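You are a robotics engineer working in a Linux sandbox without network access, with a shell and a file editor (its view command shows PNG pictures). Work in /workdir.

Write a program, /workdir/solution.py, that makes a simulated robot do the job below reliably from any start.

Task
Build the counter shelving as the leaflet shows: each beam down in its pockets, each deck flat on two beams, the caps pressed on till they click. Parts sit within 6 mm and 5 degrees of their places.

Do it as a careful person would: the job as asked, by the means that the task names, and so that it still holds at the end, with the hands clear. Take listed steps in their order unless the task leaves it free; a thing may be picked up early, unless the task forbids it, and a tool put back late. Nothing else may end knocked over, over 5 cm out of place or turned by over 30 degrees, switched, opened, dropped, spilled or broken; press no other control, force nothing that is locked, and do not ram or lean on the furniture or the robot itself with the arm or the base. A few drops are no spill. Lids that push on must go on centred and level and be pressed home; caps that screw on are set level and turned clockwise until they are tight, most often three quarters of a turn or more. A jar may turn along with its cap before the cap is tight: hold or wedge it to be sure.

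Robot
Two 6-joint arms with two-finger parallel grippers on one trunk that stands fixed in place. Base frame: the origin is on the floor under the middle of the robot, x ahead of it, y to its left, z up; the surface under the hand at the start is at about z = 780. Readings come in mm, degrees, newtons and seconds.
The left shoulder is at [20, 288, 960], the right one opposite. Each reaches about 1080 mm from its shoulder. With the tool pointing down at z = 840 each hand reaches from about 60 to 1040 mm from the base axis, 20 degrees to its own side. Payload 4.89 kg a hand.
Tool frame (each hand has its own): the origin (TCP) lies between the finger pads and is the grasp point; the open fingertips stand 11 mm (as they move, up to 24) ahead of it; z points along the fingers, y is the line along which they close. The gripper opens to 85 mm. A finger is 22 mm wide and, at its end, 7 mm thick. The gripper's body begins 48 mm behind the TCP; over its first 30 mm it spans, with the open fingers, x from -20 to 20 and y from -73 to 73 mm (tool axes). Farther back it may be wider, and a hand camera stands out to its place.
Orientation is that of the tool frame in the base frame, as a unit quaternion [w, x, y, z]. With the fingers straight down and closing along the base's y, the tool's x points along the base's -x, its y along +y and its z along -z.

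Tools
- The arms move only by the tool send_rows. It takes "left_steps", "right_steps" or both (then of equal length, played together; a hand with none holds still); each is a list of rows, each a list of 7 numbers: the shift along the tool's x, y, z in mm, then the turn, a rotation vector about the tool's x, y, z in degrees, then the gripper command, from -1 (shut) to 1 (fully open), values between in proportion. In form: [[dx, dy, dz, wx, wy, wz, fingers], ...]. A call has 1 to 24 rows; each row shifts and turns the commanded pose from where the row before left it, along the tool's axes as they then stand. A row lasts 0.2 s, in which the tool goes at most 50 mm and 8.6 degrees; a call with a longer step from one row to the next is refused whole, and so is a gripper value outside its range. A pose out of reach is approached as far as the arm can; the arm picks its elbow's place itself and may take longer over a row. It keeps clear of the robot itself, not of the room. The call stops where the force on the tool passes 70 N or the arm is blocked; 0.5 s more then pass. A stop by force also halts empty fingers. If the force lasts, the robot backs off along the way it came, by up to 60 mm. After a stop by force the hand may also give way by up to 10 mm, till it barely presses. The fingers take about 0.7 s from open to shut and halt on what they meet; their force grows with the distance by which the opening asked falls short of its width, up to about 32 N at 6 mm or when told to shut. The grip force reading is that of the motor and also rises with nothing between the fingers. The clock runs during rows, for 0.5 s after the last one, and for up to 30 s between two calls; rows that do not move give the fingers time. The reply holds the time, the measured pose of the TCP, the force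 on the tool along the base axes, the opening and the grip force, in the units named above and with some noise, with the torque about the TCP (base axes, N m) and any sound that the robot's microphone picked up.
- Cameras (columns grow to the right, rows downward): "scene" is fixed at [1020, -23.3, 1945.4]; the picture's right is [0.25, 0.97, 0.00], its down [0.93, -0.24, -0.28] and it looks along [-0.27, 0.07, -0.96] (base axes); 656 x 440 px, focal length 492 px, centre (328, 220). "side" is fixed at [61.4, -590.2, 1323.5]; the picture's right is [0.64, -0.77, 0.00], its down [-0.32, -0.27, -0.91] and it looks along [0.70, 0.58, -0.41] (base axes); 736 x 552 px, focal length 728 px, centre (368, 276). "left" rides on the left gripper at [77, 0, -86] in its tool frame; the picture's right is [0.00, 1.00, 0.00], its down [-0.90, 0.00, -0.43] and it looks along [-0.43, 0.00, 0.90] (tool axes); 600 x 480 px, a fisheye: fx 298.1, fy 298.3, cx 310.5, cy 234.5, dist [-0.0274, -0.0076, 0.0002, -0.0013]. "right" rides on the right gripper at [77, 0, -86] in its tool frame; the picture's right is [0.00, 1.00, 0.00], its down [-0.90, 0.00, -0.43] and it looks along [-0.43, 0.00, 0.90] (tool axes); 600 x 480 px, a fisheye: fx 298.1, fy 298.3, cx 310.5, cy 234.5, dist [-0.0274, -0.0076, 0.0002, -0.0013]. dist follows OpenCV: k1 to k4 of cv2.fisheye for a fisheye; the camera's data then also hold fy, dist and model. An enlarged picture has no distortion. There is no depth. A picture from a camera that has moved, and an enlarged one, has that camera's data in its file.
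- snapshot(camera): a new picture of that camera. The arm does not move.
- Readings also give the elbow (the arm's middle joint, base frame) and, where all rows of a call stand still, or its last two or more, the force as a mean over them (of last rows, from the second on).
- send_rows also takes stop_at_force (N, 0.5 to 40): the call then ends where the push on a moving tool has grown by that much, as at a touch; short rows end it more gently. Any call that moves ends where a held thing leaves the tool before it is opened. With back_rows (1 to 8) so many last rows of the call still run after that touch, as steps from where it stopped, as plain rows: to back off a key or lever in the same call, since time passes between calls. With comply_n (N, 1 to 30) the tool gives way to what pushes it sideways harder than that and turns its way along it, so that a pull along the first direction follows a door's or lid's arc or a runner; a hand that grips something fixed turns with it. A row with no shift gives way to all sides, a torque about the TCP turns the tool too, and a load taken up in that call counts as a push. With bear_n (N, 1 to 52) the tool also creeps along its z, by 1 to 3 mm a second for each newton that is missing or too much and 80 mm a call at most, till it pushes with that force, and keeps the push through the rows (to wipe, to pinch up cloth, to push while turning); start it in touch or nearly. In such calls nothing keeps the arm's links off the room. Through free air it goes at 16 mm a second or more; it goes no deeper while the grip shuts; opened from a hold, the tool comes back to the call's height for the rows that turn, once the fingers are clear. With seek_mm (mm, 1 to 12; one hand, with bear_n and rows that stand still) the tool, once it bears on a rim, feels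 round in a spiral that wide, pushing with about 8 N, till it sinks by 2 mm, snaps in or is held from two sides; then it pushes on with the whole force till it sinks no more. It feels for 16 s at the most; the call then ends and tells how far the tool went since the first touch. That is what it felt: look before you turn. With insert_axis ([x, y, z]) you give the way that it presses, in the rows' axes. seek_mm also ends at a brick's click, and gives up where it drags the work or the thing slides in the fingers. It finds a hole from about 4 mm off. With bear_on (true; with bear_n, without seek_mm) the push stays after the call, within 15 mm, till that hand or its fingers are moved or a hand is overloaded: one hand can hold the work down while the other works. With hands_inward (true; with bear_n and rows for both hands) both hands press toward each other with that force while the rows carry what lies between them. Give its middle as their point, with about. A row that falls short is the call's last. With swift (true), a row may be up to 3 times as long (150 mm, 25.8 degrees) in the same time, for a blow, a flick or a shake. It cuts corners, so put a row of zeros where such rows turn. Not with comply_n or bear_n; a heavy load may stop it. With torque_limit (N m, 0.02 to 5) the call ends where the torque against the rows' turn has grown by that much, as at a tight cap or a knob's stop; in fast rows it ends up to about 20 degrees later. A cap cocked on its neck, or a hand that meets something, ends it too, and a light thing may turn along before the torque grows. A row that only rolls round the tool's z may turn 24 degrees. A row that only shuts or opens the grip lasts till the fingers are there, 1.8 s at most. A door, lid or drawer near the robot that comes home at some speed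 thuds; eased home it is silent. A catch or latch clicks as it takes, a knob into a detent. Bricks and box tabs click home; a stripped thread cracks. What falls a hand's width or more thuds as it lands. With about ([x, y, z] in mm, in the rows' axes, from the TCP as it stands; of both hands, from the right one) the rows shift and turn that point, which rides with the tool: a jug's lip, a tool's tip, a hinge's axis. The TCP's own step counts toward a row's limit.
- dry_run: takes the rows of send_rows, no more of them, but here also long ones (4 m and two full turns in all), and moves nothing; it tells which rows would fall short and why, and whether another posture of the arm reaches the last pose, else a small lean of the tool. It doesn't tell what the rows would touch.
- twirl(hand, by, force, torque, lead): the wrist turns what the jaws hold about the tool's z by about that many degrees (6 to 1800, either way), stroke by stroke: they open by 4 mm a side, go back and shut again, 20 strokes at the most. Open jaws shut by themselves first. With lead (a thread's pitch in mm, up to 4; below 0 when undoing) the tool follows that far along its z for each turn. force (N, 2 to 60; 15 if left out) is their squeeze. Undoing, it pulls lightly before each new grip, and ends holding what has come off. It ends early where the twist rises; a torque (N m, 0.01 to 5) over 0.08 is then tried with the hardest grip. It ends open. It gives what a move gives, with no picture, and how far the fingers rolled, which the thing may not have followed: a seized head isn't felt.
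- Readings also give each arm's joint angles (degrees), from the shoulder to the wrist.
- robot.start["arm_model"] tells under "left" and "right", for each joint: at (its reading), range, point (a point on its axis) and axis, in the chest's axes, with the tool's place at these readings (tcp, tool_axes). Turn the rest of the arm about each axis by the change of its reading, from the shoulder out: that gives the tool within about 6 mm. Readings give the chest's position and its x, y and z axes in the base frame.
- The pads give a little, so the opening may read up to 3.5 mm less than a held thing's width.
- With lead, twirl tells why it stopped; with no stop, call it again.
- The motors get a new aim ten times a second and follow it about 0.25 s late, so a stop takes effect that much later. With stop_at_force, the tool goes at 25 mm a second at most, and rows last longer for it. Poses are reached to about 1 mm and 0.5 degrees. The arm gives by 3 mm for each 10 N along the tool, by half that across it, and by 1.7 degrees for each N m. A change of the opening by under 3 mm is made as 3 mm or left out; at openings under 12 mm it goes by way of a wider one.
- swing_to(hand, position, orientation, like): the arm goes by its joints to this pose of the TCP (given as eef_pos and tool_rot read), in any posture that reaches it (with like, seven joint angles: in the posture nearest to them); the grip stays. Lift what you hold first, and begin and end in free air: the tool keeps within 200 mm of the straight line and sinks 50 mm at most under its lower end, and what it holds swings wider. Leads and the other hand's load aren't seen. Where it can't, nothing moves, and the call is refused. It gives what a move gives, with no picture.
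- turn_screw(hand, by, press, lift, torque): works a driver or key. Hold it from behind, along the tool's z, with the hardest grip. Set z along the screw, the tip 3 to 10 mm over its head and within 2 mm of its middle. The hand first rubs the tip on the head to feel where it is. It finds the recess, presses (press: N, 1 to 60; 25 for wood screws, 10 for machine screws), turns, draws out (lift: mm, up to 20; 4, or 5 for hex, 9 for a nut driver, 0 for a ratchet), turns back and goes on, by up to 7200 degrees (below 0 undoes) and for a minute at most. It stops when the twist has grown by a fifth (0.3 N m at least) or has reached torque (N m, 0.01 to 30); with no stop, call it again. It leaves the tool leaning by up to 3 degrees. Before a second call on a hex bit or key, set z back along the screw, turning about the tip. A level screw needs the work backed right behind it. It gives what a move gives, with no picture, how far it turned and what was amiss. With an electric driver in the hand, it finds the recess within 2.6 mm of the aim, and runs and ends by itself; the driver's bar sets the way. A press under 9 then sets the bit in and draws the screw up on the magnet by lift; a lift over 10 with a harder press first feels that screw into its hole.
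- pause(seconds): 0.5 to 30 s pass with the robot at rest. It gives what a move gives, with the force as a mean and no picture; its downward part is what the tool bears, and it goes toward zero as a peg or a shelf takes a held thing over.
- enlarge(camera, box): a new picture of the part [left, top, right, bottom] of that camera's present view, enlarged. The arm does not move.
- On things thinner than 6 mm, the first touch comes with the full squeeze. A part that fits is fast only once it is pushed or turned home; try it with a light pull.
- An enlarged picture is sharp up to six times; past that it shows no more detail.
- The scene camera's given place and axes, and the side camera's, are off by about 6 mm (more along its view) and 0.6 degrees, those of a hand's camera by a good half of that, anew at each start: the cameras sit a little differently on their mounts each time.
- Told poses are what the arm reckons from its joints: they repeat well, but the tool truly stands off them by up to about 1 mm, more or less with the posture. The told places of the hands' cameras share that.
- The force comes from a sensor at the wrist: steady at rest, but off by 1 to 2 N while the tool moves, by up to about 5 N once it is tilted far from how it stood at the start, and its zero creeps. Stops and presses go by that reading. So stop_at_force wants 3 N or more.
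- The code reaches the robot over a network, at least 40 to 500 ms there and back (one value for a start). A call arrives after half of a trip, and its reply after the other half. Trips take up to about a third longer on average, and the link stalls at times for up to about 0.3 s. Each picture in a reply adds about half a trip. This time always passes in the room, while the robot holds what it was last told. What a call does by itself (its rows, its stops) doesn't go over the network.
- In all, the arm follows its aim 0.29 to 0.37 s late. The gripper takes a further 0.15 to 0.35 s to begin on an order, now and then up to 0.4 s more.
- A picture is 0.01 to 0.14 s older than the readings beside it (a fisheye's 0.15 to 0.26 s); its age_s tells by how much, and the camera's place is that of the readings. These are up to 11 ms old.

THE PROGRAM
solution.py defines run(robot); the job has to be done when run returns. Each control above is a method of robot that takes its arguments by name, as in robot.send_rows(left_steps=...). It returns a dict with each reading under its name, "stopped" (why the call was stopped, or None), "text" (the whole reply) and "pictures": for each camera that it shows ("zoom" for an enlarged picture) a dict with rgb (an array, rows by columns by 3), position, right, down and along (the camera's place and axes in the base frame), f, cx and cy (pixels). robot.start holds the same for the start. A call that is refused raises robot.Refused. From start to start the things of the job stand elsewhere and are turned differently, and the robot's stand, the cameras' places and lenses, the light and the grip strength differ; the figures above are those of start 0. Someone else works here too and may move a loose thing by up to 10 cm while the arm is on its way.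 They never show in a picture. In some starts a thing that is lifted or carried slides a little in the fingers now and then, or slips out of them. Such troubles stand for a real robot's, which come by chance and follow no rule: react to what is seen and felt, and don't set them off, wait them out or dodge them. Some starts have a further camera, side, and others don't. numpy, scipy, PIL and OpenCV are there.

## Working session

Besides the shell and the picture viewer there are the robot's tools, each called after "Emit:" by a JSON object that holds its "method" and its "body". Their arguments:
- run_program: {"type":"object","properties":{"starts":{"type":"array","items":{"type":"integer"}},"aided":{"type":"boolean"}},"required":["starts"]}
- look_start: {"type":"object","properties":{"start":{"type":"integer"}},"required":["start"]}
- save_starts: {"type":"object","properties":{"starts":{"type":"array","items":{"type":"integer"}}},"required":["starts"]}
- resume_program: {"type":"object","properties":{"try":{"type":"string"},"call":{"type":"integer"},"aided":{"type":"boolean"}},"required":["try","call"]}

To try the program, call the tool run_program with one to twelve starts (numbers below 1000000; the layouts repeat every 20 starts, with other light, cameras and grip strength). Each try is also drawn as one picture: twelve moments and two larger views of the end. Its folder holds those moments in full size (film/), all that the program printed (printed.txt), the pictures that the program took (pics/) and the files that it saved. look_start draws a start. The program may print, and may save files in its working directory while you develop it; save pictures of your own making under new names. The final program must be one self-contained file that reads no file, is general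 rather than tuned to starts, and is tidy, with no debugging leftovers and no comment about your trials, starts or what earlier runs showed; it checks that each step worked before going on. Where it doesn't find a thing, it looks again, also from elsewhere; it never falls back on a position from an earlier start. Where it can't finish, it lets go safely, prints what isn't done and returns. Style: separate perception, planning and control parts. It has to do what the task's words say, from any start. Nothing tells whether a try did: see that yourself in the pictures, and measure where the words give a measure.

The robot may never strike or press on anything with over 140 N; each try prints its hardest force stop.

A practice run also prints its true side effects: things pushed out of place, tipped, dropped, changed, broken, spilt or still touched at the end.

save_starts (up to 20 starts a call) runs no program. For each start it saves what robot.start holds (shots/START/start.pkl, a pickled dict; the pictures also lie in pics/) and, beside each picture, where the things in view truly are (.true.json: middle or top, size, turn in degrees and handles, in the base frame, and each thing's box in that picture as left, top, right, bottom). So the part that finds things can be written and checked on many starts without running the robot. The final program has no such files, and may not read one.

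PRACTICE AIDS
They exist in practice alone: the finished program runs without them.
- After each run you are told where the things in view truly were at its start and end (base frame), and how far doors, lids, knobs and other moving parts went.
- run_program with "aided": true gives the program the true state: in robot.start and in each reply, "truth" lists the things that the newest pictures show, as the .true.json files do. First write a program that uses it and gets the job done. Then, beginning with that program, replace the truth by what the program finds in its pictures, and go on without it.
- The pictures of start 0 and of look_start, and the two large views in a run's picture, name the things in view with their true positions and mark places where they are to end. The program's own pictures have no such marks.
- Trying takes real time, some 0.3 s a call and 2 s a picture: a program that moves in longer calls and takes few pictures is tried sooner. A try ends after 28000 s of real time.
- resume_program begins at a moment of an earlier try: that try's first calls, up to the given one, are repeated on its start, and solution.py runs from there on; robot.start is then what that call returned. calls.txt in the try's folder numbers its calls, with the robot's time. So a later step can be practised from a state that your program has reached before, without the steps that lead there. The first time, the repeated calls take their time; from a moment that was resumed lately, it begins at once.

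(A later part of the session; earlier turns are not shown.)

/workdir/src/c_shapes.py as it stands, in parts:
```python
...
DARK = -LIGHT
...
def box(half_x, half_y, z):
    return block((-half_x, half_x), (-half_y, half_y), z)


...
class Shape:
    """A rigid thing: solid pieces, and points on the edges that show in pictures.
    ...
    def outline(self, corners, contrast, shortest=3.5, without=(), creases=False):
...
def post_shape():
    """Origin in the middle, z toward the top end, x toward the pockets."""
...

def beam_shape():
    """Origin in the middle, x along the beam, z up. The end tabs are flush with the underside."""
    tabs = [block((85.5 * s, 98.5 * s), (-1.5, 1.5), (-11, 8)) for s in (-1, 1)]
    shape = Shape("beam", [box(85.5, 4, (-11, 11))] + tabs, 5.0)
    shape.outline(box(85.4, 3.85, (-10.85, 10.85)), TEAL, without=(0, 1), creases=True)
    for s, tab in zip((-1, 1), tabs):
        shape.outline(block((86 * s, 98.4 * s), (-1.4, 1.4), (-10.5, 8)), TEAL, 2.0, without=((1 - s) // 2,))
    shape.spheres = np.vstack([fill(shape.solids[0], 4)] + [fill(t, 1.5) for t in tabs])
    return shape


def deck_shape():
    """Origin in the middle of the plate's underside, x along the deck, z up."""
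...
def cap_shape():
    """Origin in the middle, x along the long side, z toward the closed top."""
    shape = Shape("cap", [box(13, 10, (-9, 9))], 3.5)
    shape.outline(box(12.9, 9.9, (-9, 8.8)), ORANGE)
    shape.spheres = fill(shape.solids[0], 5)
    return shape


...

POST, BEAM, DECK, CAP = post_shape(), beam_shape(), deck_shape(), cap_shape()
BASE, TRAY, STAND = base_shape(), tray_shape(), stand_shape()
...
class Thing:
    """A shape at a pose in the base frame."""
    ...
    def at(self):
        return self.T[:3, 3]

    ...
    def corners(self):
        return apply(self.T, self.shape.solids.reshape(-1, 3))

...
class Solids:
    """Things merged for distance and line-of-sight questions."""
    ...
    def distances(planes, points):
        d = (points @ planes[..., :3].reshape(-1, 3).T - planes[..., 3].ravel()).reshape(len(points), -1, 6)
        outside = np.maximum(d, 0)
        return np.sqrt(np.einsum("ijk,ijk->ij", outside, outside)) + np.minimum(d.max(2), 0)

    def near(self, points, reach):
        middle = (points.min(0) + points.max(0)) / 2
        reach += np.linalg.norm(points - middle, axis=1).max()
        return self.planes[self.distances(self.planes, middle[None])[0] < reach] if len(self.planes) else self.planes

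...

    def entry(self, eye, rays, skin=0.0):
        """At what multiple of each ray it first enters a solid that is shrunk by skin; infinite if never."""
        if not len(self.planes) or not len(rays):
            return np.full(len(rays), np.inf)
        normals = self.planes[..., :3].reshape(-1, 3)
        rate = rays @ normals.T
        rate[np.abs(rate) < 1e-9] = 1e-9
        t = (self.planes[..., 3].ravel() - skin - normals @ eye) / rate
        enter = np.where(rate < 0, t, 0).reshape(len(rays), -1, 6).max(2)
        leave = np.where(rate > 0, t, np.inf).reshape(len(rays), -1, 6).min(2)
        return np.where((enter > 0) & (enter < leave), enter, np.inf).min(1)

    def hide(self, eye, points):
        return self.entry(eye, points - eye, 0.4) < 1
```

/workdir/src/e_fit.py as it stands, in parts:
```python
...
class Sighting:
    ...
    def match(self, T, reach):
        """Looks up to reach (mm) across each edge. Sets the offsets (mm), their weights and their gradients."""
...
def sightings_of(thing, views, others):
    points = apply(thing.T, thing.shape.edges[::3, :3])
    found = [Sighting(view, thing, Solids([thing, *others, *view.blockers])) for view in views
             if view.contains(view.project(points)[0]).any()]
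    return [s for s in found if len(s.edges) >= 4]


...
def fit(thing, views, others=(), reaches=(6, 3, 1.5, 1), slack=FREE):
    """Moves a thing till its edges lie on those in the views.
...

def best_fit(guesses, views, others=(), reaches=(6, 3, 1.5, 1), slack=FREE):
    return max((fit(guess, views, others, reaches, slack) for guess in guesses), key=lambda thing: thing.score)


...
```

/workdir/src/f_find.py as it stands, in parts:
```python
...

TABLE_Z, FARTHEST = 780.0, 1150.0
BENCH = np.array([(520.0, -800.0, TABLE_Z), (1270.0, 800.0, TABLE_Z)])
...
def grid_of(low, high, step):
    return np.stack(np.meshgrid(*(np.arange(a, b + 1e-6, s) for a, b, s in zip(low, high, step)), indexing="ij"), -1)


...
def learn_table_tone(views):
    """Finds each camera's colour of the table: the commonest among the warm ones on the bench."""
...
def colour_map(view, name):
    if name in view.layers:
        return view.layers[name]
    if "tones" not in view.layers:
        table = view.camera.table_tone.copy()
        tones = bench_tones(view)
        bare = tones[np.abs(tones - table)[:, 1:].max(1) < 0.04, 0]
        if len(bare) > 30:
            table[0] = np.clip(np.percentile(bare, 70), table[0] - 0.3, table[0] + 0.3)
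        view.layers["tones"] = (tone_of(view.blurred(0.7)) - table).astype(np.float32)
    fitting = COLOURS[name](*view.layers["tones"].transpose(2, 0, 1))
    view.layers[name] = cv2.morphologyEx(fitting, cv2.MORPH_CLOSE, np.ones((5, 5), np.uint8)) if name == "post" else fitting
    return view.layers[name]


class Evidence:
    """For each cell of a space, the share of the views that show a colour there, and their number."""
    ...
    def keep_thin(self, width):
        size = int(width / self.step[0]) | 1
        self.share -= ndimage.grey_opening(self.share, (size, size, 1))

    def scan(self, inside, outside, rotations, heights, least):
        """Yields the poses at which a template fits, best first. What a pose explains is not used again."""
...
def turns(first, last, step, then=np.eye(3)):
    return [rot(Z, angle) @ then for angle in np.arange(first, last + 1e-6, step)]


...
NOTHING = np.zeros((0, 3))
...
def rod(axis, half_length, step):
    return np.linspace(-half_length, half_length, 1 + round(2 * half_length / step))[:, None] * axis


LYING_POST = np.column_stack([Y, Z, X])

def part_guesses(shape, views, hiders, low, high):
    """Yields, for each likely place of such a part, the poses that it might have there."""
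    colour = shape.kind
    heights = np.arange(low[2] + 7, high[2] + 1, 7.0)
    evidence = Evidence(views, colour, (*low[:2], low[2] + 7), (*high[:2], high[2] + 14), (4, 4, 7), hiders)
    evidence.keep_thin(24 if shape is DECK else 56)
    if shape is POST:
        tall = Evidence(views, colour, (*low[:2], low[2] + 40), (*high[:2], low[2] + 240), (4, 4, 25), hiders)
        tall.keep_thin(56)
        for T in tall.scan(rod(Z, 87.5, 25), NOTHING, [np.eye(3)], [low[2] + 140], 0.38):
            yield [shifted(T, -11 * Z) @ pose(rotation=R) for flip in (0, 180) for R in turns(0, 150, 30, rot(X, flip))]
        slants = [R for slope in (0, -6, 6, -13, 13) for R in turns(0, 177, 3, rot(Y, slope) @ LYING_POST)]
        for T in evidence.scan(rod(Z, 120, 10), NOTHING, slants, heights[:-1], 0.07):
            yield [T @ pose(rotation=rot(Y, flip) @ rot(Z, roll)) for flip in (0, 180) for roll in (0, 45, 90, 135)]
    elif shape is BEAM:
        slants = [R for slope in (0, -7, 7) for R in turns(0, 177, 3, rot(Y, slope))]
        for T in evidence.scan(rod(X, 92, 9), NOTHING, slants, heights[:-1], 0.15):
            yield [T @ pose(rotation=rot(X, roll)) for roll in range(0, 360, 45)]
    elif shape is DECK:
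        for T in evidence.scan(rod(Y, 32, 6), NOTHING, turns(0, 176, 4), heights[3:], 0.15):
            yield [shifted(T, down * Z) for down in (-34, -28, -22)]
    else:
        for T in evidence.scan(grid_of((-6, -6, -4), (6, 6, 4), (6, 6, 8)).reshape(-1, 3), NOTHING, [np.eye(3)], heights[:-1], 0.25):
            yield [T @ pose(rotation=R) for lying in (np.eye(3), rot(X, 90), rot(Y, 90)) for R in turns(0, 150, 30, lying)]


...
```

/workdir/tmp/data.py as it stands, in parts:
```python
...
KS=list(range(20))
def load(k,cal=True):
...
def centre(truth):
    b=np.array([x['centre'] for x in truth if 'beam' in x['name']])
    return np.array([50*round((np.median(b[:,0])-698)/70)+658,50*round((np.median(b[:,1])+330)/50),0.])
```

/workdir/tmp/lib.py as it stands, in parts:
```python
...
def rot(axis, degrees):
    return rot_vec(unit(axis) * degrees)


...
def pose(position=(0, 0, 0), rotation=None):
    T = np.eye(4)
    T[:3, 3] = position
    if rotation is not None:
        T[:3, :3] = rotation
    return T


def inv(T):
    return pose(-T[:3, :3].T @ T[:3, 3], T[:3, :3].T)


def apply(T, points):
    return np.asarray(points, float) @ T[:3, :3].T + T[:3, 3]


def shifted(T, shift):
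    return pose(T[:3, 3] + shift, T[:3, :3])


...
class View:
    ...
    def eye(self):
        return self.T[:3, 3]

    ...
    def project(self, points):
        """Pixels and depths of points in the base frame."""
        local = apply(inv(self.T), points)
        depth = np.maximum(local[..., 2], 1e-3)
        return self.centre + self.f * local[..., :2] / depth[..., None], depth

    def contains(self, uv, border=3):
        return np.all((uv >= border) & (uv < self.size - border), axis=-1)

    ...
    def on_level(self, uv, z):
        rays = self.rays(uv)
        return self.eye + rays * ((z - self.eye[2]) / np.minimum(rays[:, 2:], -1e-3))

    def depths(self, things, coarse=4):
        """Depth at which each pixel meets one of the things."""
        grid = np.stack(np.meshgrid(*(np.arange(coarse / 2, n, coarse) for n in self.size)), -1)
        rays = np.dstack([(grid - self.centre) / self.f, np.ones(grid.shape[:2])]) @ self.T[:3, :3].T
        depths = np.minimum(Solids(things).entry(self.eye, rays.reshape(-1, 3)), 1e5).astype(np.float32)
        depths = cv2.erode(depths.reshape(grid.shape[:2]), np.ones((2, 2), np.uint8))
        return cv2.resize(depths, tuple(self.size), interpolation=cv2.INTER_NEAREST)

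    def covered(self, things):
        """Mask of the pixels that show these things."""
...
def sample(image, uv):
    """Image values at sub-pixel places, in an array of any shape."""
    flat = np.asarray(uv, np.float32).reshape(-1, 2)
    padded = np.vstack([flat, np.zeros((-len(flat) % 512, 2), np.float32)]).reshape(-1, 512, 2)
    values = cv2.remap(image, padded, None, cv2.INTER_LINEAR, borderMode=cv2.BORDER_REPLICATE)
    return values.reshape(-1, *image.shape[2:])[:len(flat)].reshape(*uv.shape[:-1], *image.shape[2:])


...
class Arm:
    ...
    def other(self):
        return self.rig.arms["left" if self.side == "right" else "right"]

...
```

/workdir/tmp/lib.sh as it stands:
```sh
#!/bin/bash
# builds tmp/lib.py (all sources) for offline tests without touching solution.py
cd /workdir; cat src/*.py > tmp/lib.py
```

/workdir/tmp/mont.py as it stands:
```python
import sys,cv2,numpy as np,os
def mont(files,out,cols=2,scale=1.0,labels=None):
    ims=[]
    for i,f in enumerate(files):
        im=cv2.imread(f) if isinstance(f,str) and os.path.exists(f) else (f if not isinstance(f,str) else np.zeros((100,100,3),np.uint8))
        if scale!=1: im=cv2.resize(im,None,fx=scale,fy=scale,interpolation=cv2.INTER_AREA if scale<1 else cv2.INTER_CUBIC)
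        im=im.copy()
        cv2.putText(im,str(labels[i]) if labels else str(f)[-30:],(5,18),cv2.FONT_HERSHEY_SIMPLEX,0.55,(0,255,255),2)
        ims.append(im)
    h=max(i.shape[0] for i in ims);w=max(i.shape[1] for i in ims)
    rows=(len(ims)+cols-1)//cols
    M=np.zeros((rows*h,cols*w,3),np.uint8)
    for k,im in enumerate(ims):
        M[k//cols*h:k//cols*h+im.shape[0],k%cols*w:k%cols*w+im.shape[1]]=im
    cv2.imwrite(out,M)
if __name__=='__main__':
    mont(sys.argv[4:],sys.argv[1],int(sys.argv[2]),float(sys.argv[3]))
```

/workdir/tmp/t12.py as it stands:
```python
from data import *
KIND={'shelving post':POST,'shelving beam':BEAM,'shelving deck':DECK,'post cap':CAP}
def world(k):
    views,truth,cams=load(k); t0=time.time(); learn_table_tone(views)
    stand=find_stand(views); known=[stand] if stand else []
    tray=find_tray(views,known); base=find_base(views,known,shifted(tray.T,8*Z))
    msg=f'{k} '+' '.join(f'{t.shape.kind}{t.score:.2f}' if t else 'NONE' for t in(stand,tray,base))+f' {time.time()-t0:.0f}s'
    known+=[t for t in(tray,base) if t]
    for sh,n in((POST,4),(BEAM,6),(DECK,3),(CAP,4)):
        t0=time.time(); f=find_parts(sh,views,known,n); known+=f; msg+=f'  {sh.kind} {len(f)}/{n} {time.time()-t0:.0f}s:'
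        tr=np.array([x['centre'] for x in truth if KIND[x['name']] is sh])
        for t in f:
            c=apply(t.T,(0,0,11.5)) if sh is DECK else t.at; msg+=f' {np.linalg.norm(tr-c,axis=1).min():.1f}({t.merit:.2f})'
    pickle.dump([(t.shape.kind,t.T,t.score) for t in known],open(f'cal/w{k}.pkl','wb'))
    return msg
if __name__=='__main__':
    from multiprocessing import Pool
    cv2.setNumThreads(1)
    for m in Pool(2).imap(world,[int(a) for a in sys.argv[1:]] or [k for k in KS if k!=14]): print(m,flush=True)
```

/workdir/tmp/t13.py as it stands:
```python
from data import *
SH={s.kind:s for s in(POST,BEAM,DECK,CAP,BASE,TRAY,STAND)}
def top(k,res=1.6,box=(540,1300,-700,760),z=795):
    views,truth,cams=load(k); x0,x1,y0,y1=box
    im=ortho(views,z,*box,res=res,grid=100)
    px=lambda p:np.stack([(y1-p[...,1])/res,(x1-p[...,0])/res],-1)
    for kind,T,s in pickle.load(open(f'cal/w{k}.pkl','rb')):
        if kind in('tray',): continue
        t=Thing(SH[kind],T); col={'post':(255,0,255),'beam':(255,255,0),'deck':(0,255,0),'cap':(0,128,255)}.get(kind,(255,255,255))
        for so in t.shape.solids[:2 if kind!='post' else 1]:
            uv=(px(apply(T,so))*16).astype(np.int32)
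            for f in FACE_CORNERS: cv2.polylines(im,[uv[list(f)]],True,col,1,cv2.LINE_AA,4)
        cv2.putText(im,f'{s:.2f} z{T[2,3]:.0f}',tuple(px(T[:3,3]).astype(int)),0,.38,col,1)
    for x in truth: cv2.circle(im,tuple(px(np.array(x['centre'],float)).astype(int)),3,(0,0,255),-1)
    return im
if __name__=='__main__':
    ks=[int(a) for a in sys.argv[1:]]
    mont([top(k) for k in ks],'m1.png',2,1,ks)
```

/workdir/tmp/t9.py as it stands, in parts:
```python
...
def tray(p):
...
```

```bash
cd /workdir; python3 - <<'EOF'
p='src/c_shapes.py'; s=open(p).read()
s=s.replace('''def beam_shape():''','''def bar_shape():
    """A post's long edges alone."""
    shape = Shape("post", [box(10, 7, (-125, 125))], 12.0)
    shape.outline(box(10, 7, (-108, 108)), DARK, without=(4, 5))
    return shape


def beam_shape():''')
s=s.replace("POST, BEAM, DECK, CAP = post_shape(), beam_shape(), deck_shape(), cap_shape()","POST, BAR, BEAM, DECK, CAP = post_shape(), bar_shape(), beam_shape(), deck_shape(), cap_shape()")
s=s.replace('''    def entry(self, eye, rays, skin=0.0):''','''    def gaps(self, spheres):
        """Distance of each sphere from the solids, counted up to 30."""
        planes = self.near(spheres[:, :3], 45.0)
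        return self.distances(planes, spheres[:, :3]).min(1) - spheres[:, 3] if len(planes) else np.full(len(spheres), 30.0)

    def entry(self, eye, rays, skin=0.0):''')
open(p,'w').write(s)

p='src/e_fit.py'; s=open(p).read()
s=s.replace('''def best_fit(''','''def slid(thing, views, others, axis, shifts):
    """The shift along one of its axes at which most of a thing's cross edges are met, and their number."""
    counts = np.zeros(len(shifts))
    for s in sightings_of(thing, views, others):
        edges = s.edges[np.abs(s.edges[:, 3:6] @ axis) < 0.8]
        if len(edges):
            s.edges = np.tile(edges, (len(shifts), 1))
            s.edges[:, :3] += np.repeat(shifts, len(edges))[:, None] * axis
            s.match(thing.T, 2.0)
            counts += (s.weight * np.exp(-0.5 * (s.offset / 1.5) ** 2)).reshape(len(shifts), -1).sum(1) - 0.3 * len(edges)
    return counts.max(), Thing(thing.shape, thing.T @ pose(shifts[counts.argmax()] * axis))


def best_fit(''')
open(p,'w').write(s)

p='src/f_find.py'; s=open(p).read()
i=s.index('def part_guesses')
s=s[:i]+'''def part_places(shape, views, hiders, low, high):
    """Yields rough poses of such parts between two corners, likeliest first."""
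    heights = np.arange(low[2] + 7, high[2] + 1, 7.0)
    evidence = Evidence(views, shape.kind, (*low[:2], low[2] + 7), (*high[:2], high[2] + 14), (4, 4, 7), hiders)
    evidence.keep_thin(24 if shape is DECK else 56)
    if shape is POST:
        tall = Evidence(views, shape.kind, (*low[:2], low[2] + 40), (*high[:2], low[2] + 240), (4, 4, 25), hiders)
        tall.keep_thin(56)
        yield from (shifted(T, -11 * Z) for T in tall.scan(rod(Z, 87.5, 25), NOTHING, [np.eye(3)], [low[2] + 140], 0.35))
        slants = [R for slope in (0, -6, 6, -13, 13) for R in turns(0, 177, 3, rot(Y, slope) @ LYING_POST)]
        yield from evidence.scan(rod(Z, 120, 10), NOTHING, slants, heights[:-1], 0.07)
    elif shape is BEAM:
        slants = [R for slope in (0, -7, 7) for R in turns(0, 177, 3, rot(Y, slope))]
        yield from evidence.scan(rod(X, 92, 9), NOTHING, slants, heights[:-1], 0.15)
    elif shape is DECK:
        yield from (shifted(T, -28 * Z) for T in evidence.scan(rod(Y, 32, 6), NOTHING, turns(0, 176, 4), heights[2:], 0.15))
    else:
        yield from evidence.scan(grid_of((-6, -6, -4), (6, 6, 4), (6, 6, 8)).reshape(-1, 3), NOTHING, [np.eye(3)], heights[:-1], 0.25)


def fit_part(shape, T, views, others):
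    """Fits a part from a rough pose, trying each way up that it may lie."""
    if shape is POST:
        bars = [fit(Thing(BAR, T @ pose(rotation=rot(Z, roll))), views, others, (10, 6, 3, 1.5)) for roll in (0, 45, 90, 135)]
        bars.sort(key=lambda bar: -bar.score)
        rolls = [bars[0].T, bars[1].T, bars[0].T @ pose(rotation=rot(Z, 90))]
        tries = [slid(Thing(POST, T @ pose(rotation=rot(Y, flip))), views, others, Z, np.arange(-54, 55, 2.0))
                 for T in rolls for flip in (0, 180)]
        guesses = [thing for _, thing in sorted(tries, key=lambda pair: -pair[0])[:3]]
        return best_fit(guesses, views, others, (4, 3, 1.5, 1))
    if shape is BEAM:
        beam = best_fit([Thing(BEAM, T @ pose(rotation=rot(X, roll))) for roll in (0, 45, 90, 135)], views, others, (7, 4, 2))
        tries = [slid(Thing(BEAM, beam.T @ pose(rotation=rot(X, flip))), views, others, X, np.arange(-40, 41, 2.0)) for flip in (0, 180)]
        return best_fit([thing for _, thing in tries], views, others, (3, 1.5, 1))
    if shape is DECK:
        return best_fit([Thing(DECK, shifted(T, up * Z)) for up in (-6, 0, 6)], views, others, (7, 4, 2, 1))
    lyings = [R for lying in (np.eye(3), rot(X, 90), rot(Y, 90)) for R in turns(0, 150, 30, lying)]
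    return best_fit([Thing(CAP, pose(T[:3, 3], R)) for R in lyings], views, others, (7, 4, 2, 1))


def colour_share(thing, views, others):
    """How much of a thing's visible body has its colour, where no other part of its kind accounts for that."""
    body = thing.shape.spheres[thing.shape.coloured, :3]
    points, shares = apply(thing.T, body[::1 + len(body) // 40]), []
    alike = Solids([other for other in others if other.shape is thing.shape])
    for view in views:
        uv = view.project(points)[0]
        shown = view.contains(uv)
        if shown.any():
            shown &= ~Solids([*others, *view.blockers]).hide(view.eye, points) & np.isinf(alike.entry(view.eye, points - view.eye, -3))
            shares.extend(sample(colour_map(view, thing.shape.kind), uv[shown]) if shown.any() else ())
    return float(np.sum(shares) / (len(shares) + 2))


def merit(part, views, others):
    """Rates a fitted part by its edges and colour; zero where it can't lie."""
    if part.support < 20 or part.at[0] > FARTHEST or part.corners()[:, 2].min() < TABLE_Z - 9:
        return 0.0
    spheres = part.spheres()
    if np.mean(Solids(others).gaps(spheres) < -0.5 * spheres[:, 3] - 1) > 0.3:
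        return 0.0
    return part.score * min(1.0, colour_share(part, views, others) + 0.25)


LEAST_MERIT = 0.36


def find_parts(shape, views, known, wanted, low=BENCH[0], high=BENCH[1] + 63 * Z):
    """Up to wanted parts of a shape that aren't among the known things, best first."""
    hiders = [thing for thing in known if thing.shape is STAND]
    places = part_places(shape, views, hiders, low, np.minimum(high, (FARTHEST + 100, 1e4, 1e4)))
    found, doubtful = [], []
    for T in itertools.islice((T for T in itertools.islice(places, 60) if T[0, 3] < FARTHEST), 2 * wanted + 5):
        part = fit_part(shape, T, views, known + found)
        part.merit = merit(part, views, known + found)
        (found if part.merit > 0.55 else doubtful).append(part)
        if len(found) == wanted:
            return found
    while doubtful and len(found) < wanted:
        part = max(doubtful, key=lambda part: merit(part, views, known + found))
        doubtful.remove(part)
        part = fit_part(shape, part.T, views, known + found)
        part.merit = merit(part, views, known + found)
        if part.merit < LEAST_MERIT:
            break
        found.append(part)
    return found
'''
s=s.replace('''    view.layers[name] = cv2.morphologyEx(fitting, cv2.MORPH_CLOSE, np.ones((5, 5), np.uint8)) if name == "post" else fitting
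''','''    if name == "post":
        keyhole = int(9 * view.f / max(view.eye[2] - TABLE_Z - 30, 100)) | 1
        fitting = cv2.morphologyEx(fitting, cv2.MORPH_CLOSE, cv2.getStructuringElement(cv2.MORPH_ELLIPSE, (keyhole + 2,) * 2))
    view.layers[name] = fitting
''')
open(p,'w').write(s)
EOF
cd tmp; export OMP_NUM_THREADS=1; time python3 t12.py
```

```text
0 stand0.82 tray0.42 base0.62 2s  post 4/4 5s: 0.7(0.75) 0.9(0.76) 0.4(0.70) 1.4(0.78)  beam 6/6 3s: 0.8(0.84) 3.4(0.62) 2.4(0.65) 1.3(0.66) 2.8(0.67) 0.4(0.66)  deck 3/3 2s: 0.6(0.74) 1.0(0.85) 1.2(0.83)  cap 4/4 3s: 0.9(0.75) 1.0(0.76) 65.3(0.77) 0.7(0.81)
1 stand0.75 tray0.45 base0.59 2s  post 4/4 4s: 1.2(0.75) 4.9(0.66) 1.5(0.78) 1.2(0.71)  beam 6/6 3s: 1.6(0.67) 1.6(0.73) 4.0(0.60) 0.9(0.64) 2.0(0.63) 0.9(0.70)  deck 3/3 2s: 0.9(0.71) 0.9(0.75) 1.8(0.61)  cap 4/4 3s: 1.7(0.76) 323.7(0.70) 1.2(0.79) 1.2(0.77)
2 stand0.76 tray0.41 base0.61 2s  post 4/4 5s: 1.2(0.78) 1.8(0.72) 1.8(0.80) 1.7(0.78)  beam 6/6 3s: 1.0(0.74) 2.3(0.72) 2.8(0.72) 4.0(0.65) 1.8(0.66) 4.9(0.63)  deck 3/3 2s: 0.9(0.73) 1.1(0.77) 0.9(0.79)  cap 4/4 3s: 1.8(0.75) 1.5(0.72) 48.6(0.75) 1.6(0.73)
3 stand0.75 tray0.45 base0.67 2s  post 4/4 5s: 1.3(0.82) 1.3(0.81) 1.5(0.82) 1.7(0.81)  beam 6/6 3s: 4.0(0.66) 3.2(0.73) 1.7(0.72) 3.3(0.70) 1.6(0.75) 4.4(0.65)  deck 3/3 2s: 1.6(0.76) 2.9(0.60) 1.9(0.75)  cap 4/4 3s: 1.1(0.80) 52.6(0.77) 1.9(0.81) 1.5(0.78)
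4 stand0.80 tray0.36 base0.55 2s  post 4/4 5s: 1.2(0.74) 0.7(0.76) 1.7(0.78) 0.5(0.67)  beam 6/6 2s: 0.8(0.69) 1.5(0.64) 3.4(0.66) 3.9(0.58) 1.4(0.65) 3.1(0.59)  deck 2/3 2s: 0.8(0.72) 1.4(0.83)  cap 3/4 2s: 1.4(0.72) 1.1(0.73) 1.2(0.75)
5 stand0.83 tray0.42 base0.60 2s  post 4/4 5s: 1.2(0.73) 1.2(0.80) 1.9(0.76) 1.6(0.78)  beam 6/6 2s: 2.9(0.68) 1.1(0.76) 2.4(0.69) 2.6(0.69) 3.6(0.66) 3.7(0.66)  deck 3/3 2s: 0.9(0.74) 0.5(0.84) 0.7(0.73)  cap 4/4 2s: 1.6(0.76) 1.2(0.75) 49.7(0.71) 1.2(0.74)
6 stand0.69 tray0.38 base0.52 1s  post 4/4 4s: 5.1(0.74) 3.2(0.72) 4.0(0.75) 2.9(0.67)  beam 6/6 2s: 4.3(0.61) 5.4(0.57) 3.7(0.66) 5.2(0.70) 9.2(0.62) 2.7(0.74)  deck 3/3 2s: 2.3(0.74) 2.1(0.59) 2.4(0.64)  cap 4/4 2s: 2.9(0.70) 2.0(0.63) 65.4(0.68) 2.1(0.73)
7 stand0.74 tray0.46 base0.62 1s  post 4/4 6s: 0.6(0.86) 0.9(0.74) 1.1(0.78) 575.6(0.40)  beam 6/6 2s: 1.3(0.69) 0.3(0.75) 4.2(0.60) 2.6(0.72) 0.9(0.72) 3.5(0.62)  deck 3/3 2s: 1.6(0.75) 1.5(0.78) 1.8(0.78)  cap 4/4 2s: 1.3(0.76) 1.5(0.80) 64.2(0.76) 1.8(0.75)
8 stand0.72 tray0.42 base0.52 1s  post 4/4 4s: 2.5(0.80) 3.3(0.71) 2.5(0.73) 4.7(0.72)  beam 6/6 3s: 5.8(0.61) 4.1(0.65) 7.9(0.63) 5.9(0.56) 10.6(0.61) 7.4(0.53)  deck 3/3 2s: 2.6(0.74) 2.6(0.64) 2.4(0.70)  cap 4/4 2s: 3.6(0.57) 65.9(0.62) 2.4(0.59) 2.4(0.70)
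9 stand0.81 tray0.40 base0.59 1s  post 4/4 7s: 2.0(0.70) 0.9(0.72) 0.9(0.66) 1.3(0.71)  beam 3/6 2s: 3.9(0.69) 1.1(0.62) 4.0(0.63)  deck 3/3 2s: 1.6(0.81) 1.5(0.84) 1.5(0.79)  cap 2/4 1s: 1.4(0.79) 0.5(0.72)
10 stand0.79 tray0.38 base0.60 1s  post 4/4 4s: 0.6(0.82) 0.2(0.72) 1.3(0.72) 1.8(0.64)  beam 5/6 2s: 2.9(0.64) 2.8(0.65) 1.4(0.74) 2.6(0.68) 3.3(0.60)  deck 3/3 2s: 0.9(0.77) 0.9(0.73) 0.9(0.73)  cap 4/4 2s: 0.5(0.74) 0.7(0.82) 65.5(0.72) 0.3(0.70)
11 stand0.83 tray0.37 base0.54 1s  post 4/4 6s: 2.4(0.72) 3.2(0.76) 2.9(0.75) 6.5(0.47)  beam 6/6 3s: 5.0(0.61) 3.1(0.58) 2.6(0.61) 2.7(0.61) 3.3(0.57) 2.2(0.52)  deck 3/3 2s: 1.7(0.72) 2.4(0.84) 2.3(0.81)  cap 4/4 2s: 61.9(0.67) 2.6(0.72) 2.0(0.74) 2.0(0.74)
12 stand0.79 tray0.36 base0.54 1s  post 4/4 6s: 1.7(0.72) 1.3(0.68) 1.2(0.66) 1.5(0.52)  beam 6/6 2s: 0.9(0.71) 2.4(0.71) 2.5(0.61) 4.2(0.63) 2.6(0.64) 15.5(0.48)  deck 3/3 1s: 1.8(0.65) 1.9(0.76) 1.7(0.81)  cap 2/4 1s: 1.9(0.69) 2.6(0.62)
13 stand0.78 tray0.37 base0.54 1s  post 4/4 4s: 2.6(0.69) 2.7(0.74) 3.3(0.74) 2.1(0.71)  beam 6/6 2s: 2.5(0.68) 2.6(0.67) 2.7(0.65) 3.2(0.72) 13.6(0.62) 2.5(0.73)  deck 3/3 1s: 0.9(0.74) 1.0(0.80) 1.5(0.79)  cap 4/4 2s: 2.2(0.67) 2.0(0.71) 2.3(0.70) 33.7(0.71)
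15 stand0.74 tray0.45 base0.66 1s  post 4/4 3s: 1.6(0.71) 0.8(0.76) 1.5(0.75) 1.5(0.77)  beam 6/6 2s: 0.7(0.72) 2.0(0.67) 1.1(0.64) 3.1(0.62) 0.8(0.68) 0.5(0.63)  deck 3/3 2s: 1.5(0.72) 0.8(0.73) 0.7(0.80)  cap 4/4 2s: 0.8(0.73) 0.8(0.79) 0.5(0.77) 75.3(0.70)
16 stand0.85 tray0.48 base0.62 1s  post 4/4 3s: 1.9(0.75) 0.7(0.85) 0.9(0.72) 0.8(0.80)  beam 6/6 2s: 1.3(0.78) 1.5(0.73) 1.5(0.68) 0.8(0.69) 1.2(0.70) 0.7(0.68)  deck 3/3 1s: 1.0(0.73) 0.9(0.83) 1.0(0.78)  cap 4/4 2s: 1.0(0.80) 1.0(0.78) 111.1(0.72) 1.0(0.83)
17 stand0.85 tray0.45 base0.60 1s  post 4/4 3s: 1.5(0.69) 2.2(0.71) 2.2(0.74) 2.2(0.72)  beam 6/6 2s: 1.9(0.73) 1.6(0.69) 2.0(0.71) 3.0(0.76) 1.8(0.65) 1.7(0.59)  deck 3/3 1s: 1.3(0.74) 1.4(0.81) 1.7(0.78)  cap 4/4 2s: 1.6(0.75) 1.5(0.76) 1.7(0.79) 66.3(0.72)
18 stand0.82 tray0.41 base0.56 1s  post 4/4 6s: 0.6(0.83) 0.5(0.73) 0.8(0.72) 0.8(0.69)  beam 6/6 2s: 1.7(0.75) 1.5(0.69) 0.9(0.69) 0.5(0.69) 1.1(0.63) 1.2(0.67)  deck 3/3 2s: 1.1(0.68) 0.8(0.79) 0.9(0.78)  cap 4/4 2s: 1.8(0.75) 1.1(0.72) 65.6(0.77) 1.4(0.74)
19 stand0.67 tray0.42 base0.58 1s  post 3/4 6s: 0.6(0.80) 0.6(0.68) 0.8(0.75)  beam 6/6 3s: 3.0(0.69) 1.1(0.65) 1.6(0.69) 1.2(0.72) 0.6(0.64) 9.0(0.47)  deck 3/3 2s: 0.9(0.71) 1.4(0.74) 1.8(0.53)  cap 4/4 2s: 0.6(0.74) 1.3(0.73) 1.1(0.65) 1.0(0.73)
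real	2m2.116s
user	3m54.403s
sys	0m3.449s
```

```bash
cd /workdir/tmp; cat > t17.py <<'EOF'
from data import *
for k in KS:
    tr={}
    for f in glob.glob(f'/workdir/shots/{k}/pics/*.true.json'):
        j=json.load(open(f)); j=j if isinstance(j,list) else j.get('things',j)
        for x in j: tr[(x['name'],tuple(x['centre']))]=x
    if k!=14:
        for x in load(k)[1]: tr[(x['name'],tuple(x['centre']))]=x
    tr=list(tr.values()); c=centre(tr)
    n={a:sum(x['name']==a for x in tr) for a in('shelving post','shelving beam','shelving deck','post cap')}
    odd=[(x['name'][-4:],[int(v) for v in x['centre']],int(x['yaw']),x['tilt']) for x in tr if ('beam' in x['name'] and (abs(x['centre'][2]-799)>1 or x['tilt']>3)) or ('cap' in x['name'] and x['tilt']>3) or ('deck' in x['name'] and (x['tilt']>3 or x['centre'][0]>950))]
    print(k,c[:2],list(n.values()),odd)
EOF
python3 t17.py
```

```text
0 [658. 100.] [4, 6, 3, 3] [('beam', [854, -363, 791], 0, 0), ('deck', [953, 409, 803], -142, 4)]
1 [658.  50.] [4, 6, 3, 3] [(' cap', [583, 212, 793], 6, 22)]
2 [658.  50.] [4, 6, 3, 3] [('beam', [776, -280, 801], -90, 27), ('deck', [933, 428, 803], 128, 4)]
3 [658. 100.] [4, 6, 3, 3] [('beam', [578, -218, 791], -86, 0), ('deck', [638, 520, 803], -96, 4), ('deck', [962, 453, 803], -169, 4), (' cap', [586, 374, 794], -1, 26)]
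4 [658.  50.] [4, 6, 3, 3] [('deck', [928, 444, 803], -23, 4)]
5 [658.  50.] [4, 6, 3, 3] [('deck', [958, 401, 803], -7, 4)]
6 [658.  50.] [4, 6, 3, 3] [('deck', [941, 386, 803], 32, 4), (' cap', [581, 285, 793], 160, 23)]
7 [658. 100.] [4, 6, 3, 3] [('beam', [776, -229, 801], -90, 27), ('beam', [742, -230, 799], -90, 59), ('beam', [710, -230, 801], -90, 27), ('beam', [575, -193, 791], 90, 0), (' cap', [574, 276, 790], 125, 90)]
8 [658. 100.] [4, 6, 3, 3] [('deck', [981, 437, 803], 37, 4)]
9 [658.  50.] [4, 6, 3, 3] [(' cap', [580, 255, 793], 118, 28)]
10 [658. -50.] [4, 6, 3, 3] [(' cap', [574, 139, 790], -64, 90)]
11 [658.  50.] [4, 6, 3, 3] [('beam', [768, -277, 798], -90, 127), ('beam', [571, -273, 786], -81, 105), ('deck', [947, 408, 803], -151, 4)]
12 [658. -50.] [4, 6, 3, 3] [('deck', [922, 360, 803], 90, 4)]
13 [708.  50.] [4, 6, 3, 3] [('deck', [968, 360, 803], 166, 4), (' cap', [624, 246, 790], 78, 90)]
14 [658.  50.] [4, 6, 3, 3] [('deck', [961, 411, 803], 24, 4)]
15 [658. -50.] [4, 6, 3, 3] [('deck', [767, 368, 803], -78, 4), ('deck', [949, 282, 803], -28, 4)]
16 [708.  50.] [4, 6, 3, 3] [('beam', [664, -280, 799], -90, 8), ('deck', [994, 442, 803], -147, 4)]
17 [658. 150.] [4, 6, 3, 3] [('beam', [573, -141, 791], -92, 0)]
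18 [658. 150.] [4, 6, 3, 3] [('beam', [748, -180, 800], -90, 12), ('deck', [948, 428, 803], -5, 4), (' cap', [577, 337, 793], -12, 18)]
19 [658.  50.] [4, 6, 3, 4] [('deck', [949, 380, 805], 98, 9), (' cap', [578, 234, 790], 105, 90)]
```

```bash
cd /workdir; cat >> src/f_find.py <<'EOF'


class Clutter:
    """Everything else on the bench, as the space that no view shows to be empty."""

    STEP, LOW, HIGH = 8.0, np.array([480.0, -900.0, TABLE_Z + 8]), np.array([1400.0, 900.0, TABLE_Z + 360])

    def __init__(self, views, known, tray):
        cells = grid_of(self.LOW, self.HIGH, [self.STEP] * 3).astype(np.float32)
        empty, full = np.zeros((2, *cells.shape[:3]), np.int8)
        for view in views:
            uv, depth = view.project(cells)
            inside = view.contains(uv) & (depth > 40)
            column, row = uv[inside].round().astype(int).T
            pixels = grid_of((0, 0), view.size - 1, (1, 1)).transpose(1, 0, 2)
            ground = apply(inv(tray.T), view.on_level(pixels.reshape(-1, 2), TABLE_Z))[:, 0].reshape(pixels.shape[:2])
            limit = view.depths(known)
            bare = (cv2.blur(colour_map(view, "table"), (5, 5)) > 0.6) | (ground < BENCH_EDGE + 10) | (limit < 1e4)
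            limit[cv2.dilate(view.covered(view.blockers), np.ones((13, 13), np.uint8)) > 0] = 0
            seen = depth[inside] < limit[row, column]
            empty[inside] += seen & bare[row, column]
            full[inside] += seen & ~bare[row, column]
        local = apply(inv(tray.T), cells)
        beyond = (cells[..., 0] > FARTHEST) | (np.abs(local[..., 1]) > 700) & (local[..., 0] > BENCH_EDGE)
        taken = np.where(empty + full > 0, full > 2 * empty, beyond) & ((local[..., 0] > 280) | (np.abs(local[..., 1]) > 445))
        taken &= np.cumsum(empty > 1 + full, axis=2) < 2
        taken = ndimage.binary_opening(taken, np.ones((2, 2, 2))) & (local[..., 0] > BENCH_EDGE)
        self.heights = self.LOW[2] + self.STEP * np.max(taken * np.arange(1, taken.shape[2] + 1), axis=2) - self.STEP
        self.distance = (ndimage.distance_transform_edt(~taken) * self.STEP - self.STEP / 2).astype(np.float32)

    def clearance(self, spheres):
        index = (spheres[:, :3] - self.LOW) / self.STEP
        cell = np.clip(index.round().astype(int), 0, np.array(self.distance.shape) - 1)
        outside = np.linalg.norm(index - cell, axis=1) * self.STEP
        return float((np.hypot(self.distance[tuple(cell.T)], np.maximum(outside - self.STEP, 0)) - spheres[:, 3]).min())
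EOF
sed -i 's/^TABLE_Z, FARTHEST = 780.0, 1150.0/TABLE_Z, FARTHEST, BENCH_EDGE = 780.0, 1150.0, -92.0/' src/f_find.py
cd tmp; cat > t18.py <<'EOF'
from data import *
from t13 import SH,top
ims=[]
for k in map(int,sys.argv[1:]):
    views,truth,cams=load(k); learn_table_tone(views)
    W=[Thing(SH[a],T,s) for a,T,s in pickle.load(open(f'cal/w{k}.pkl','rb'))]
    t0=time.time(); c=Clutter(views,W,W[1]); print(time.time()-t0)
    h=np.clip((c.heights-780)/300*255,0,255).astype(np.uint8)[::-1,::-1]
    im=cv2.resize(cv2.applyColorMap(h,cv2.COLORMAP_JET),None,fx=4,fy=4,interpolation=0)
    ims+=[top(k,2,(480,1400,-900,900)),im]
mont(ims,'m1.png',2,1,'abcdef')
EOF
python3 t18.py 0 7
```

```text
4.56019401550293
4.436154365539551
```

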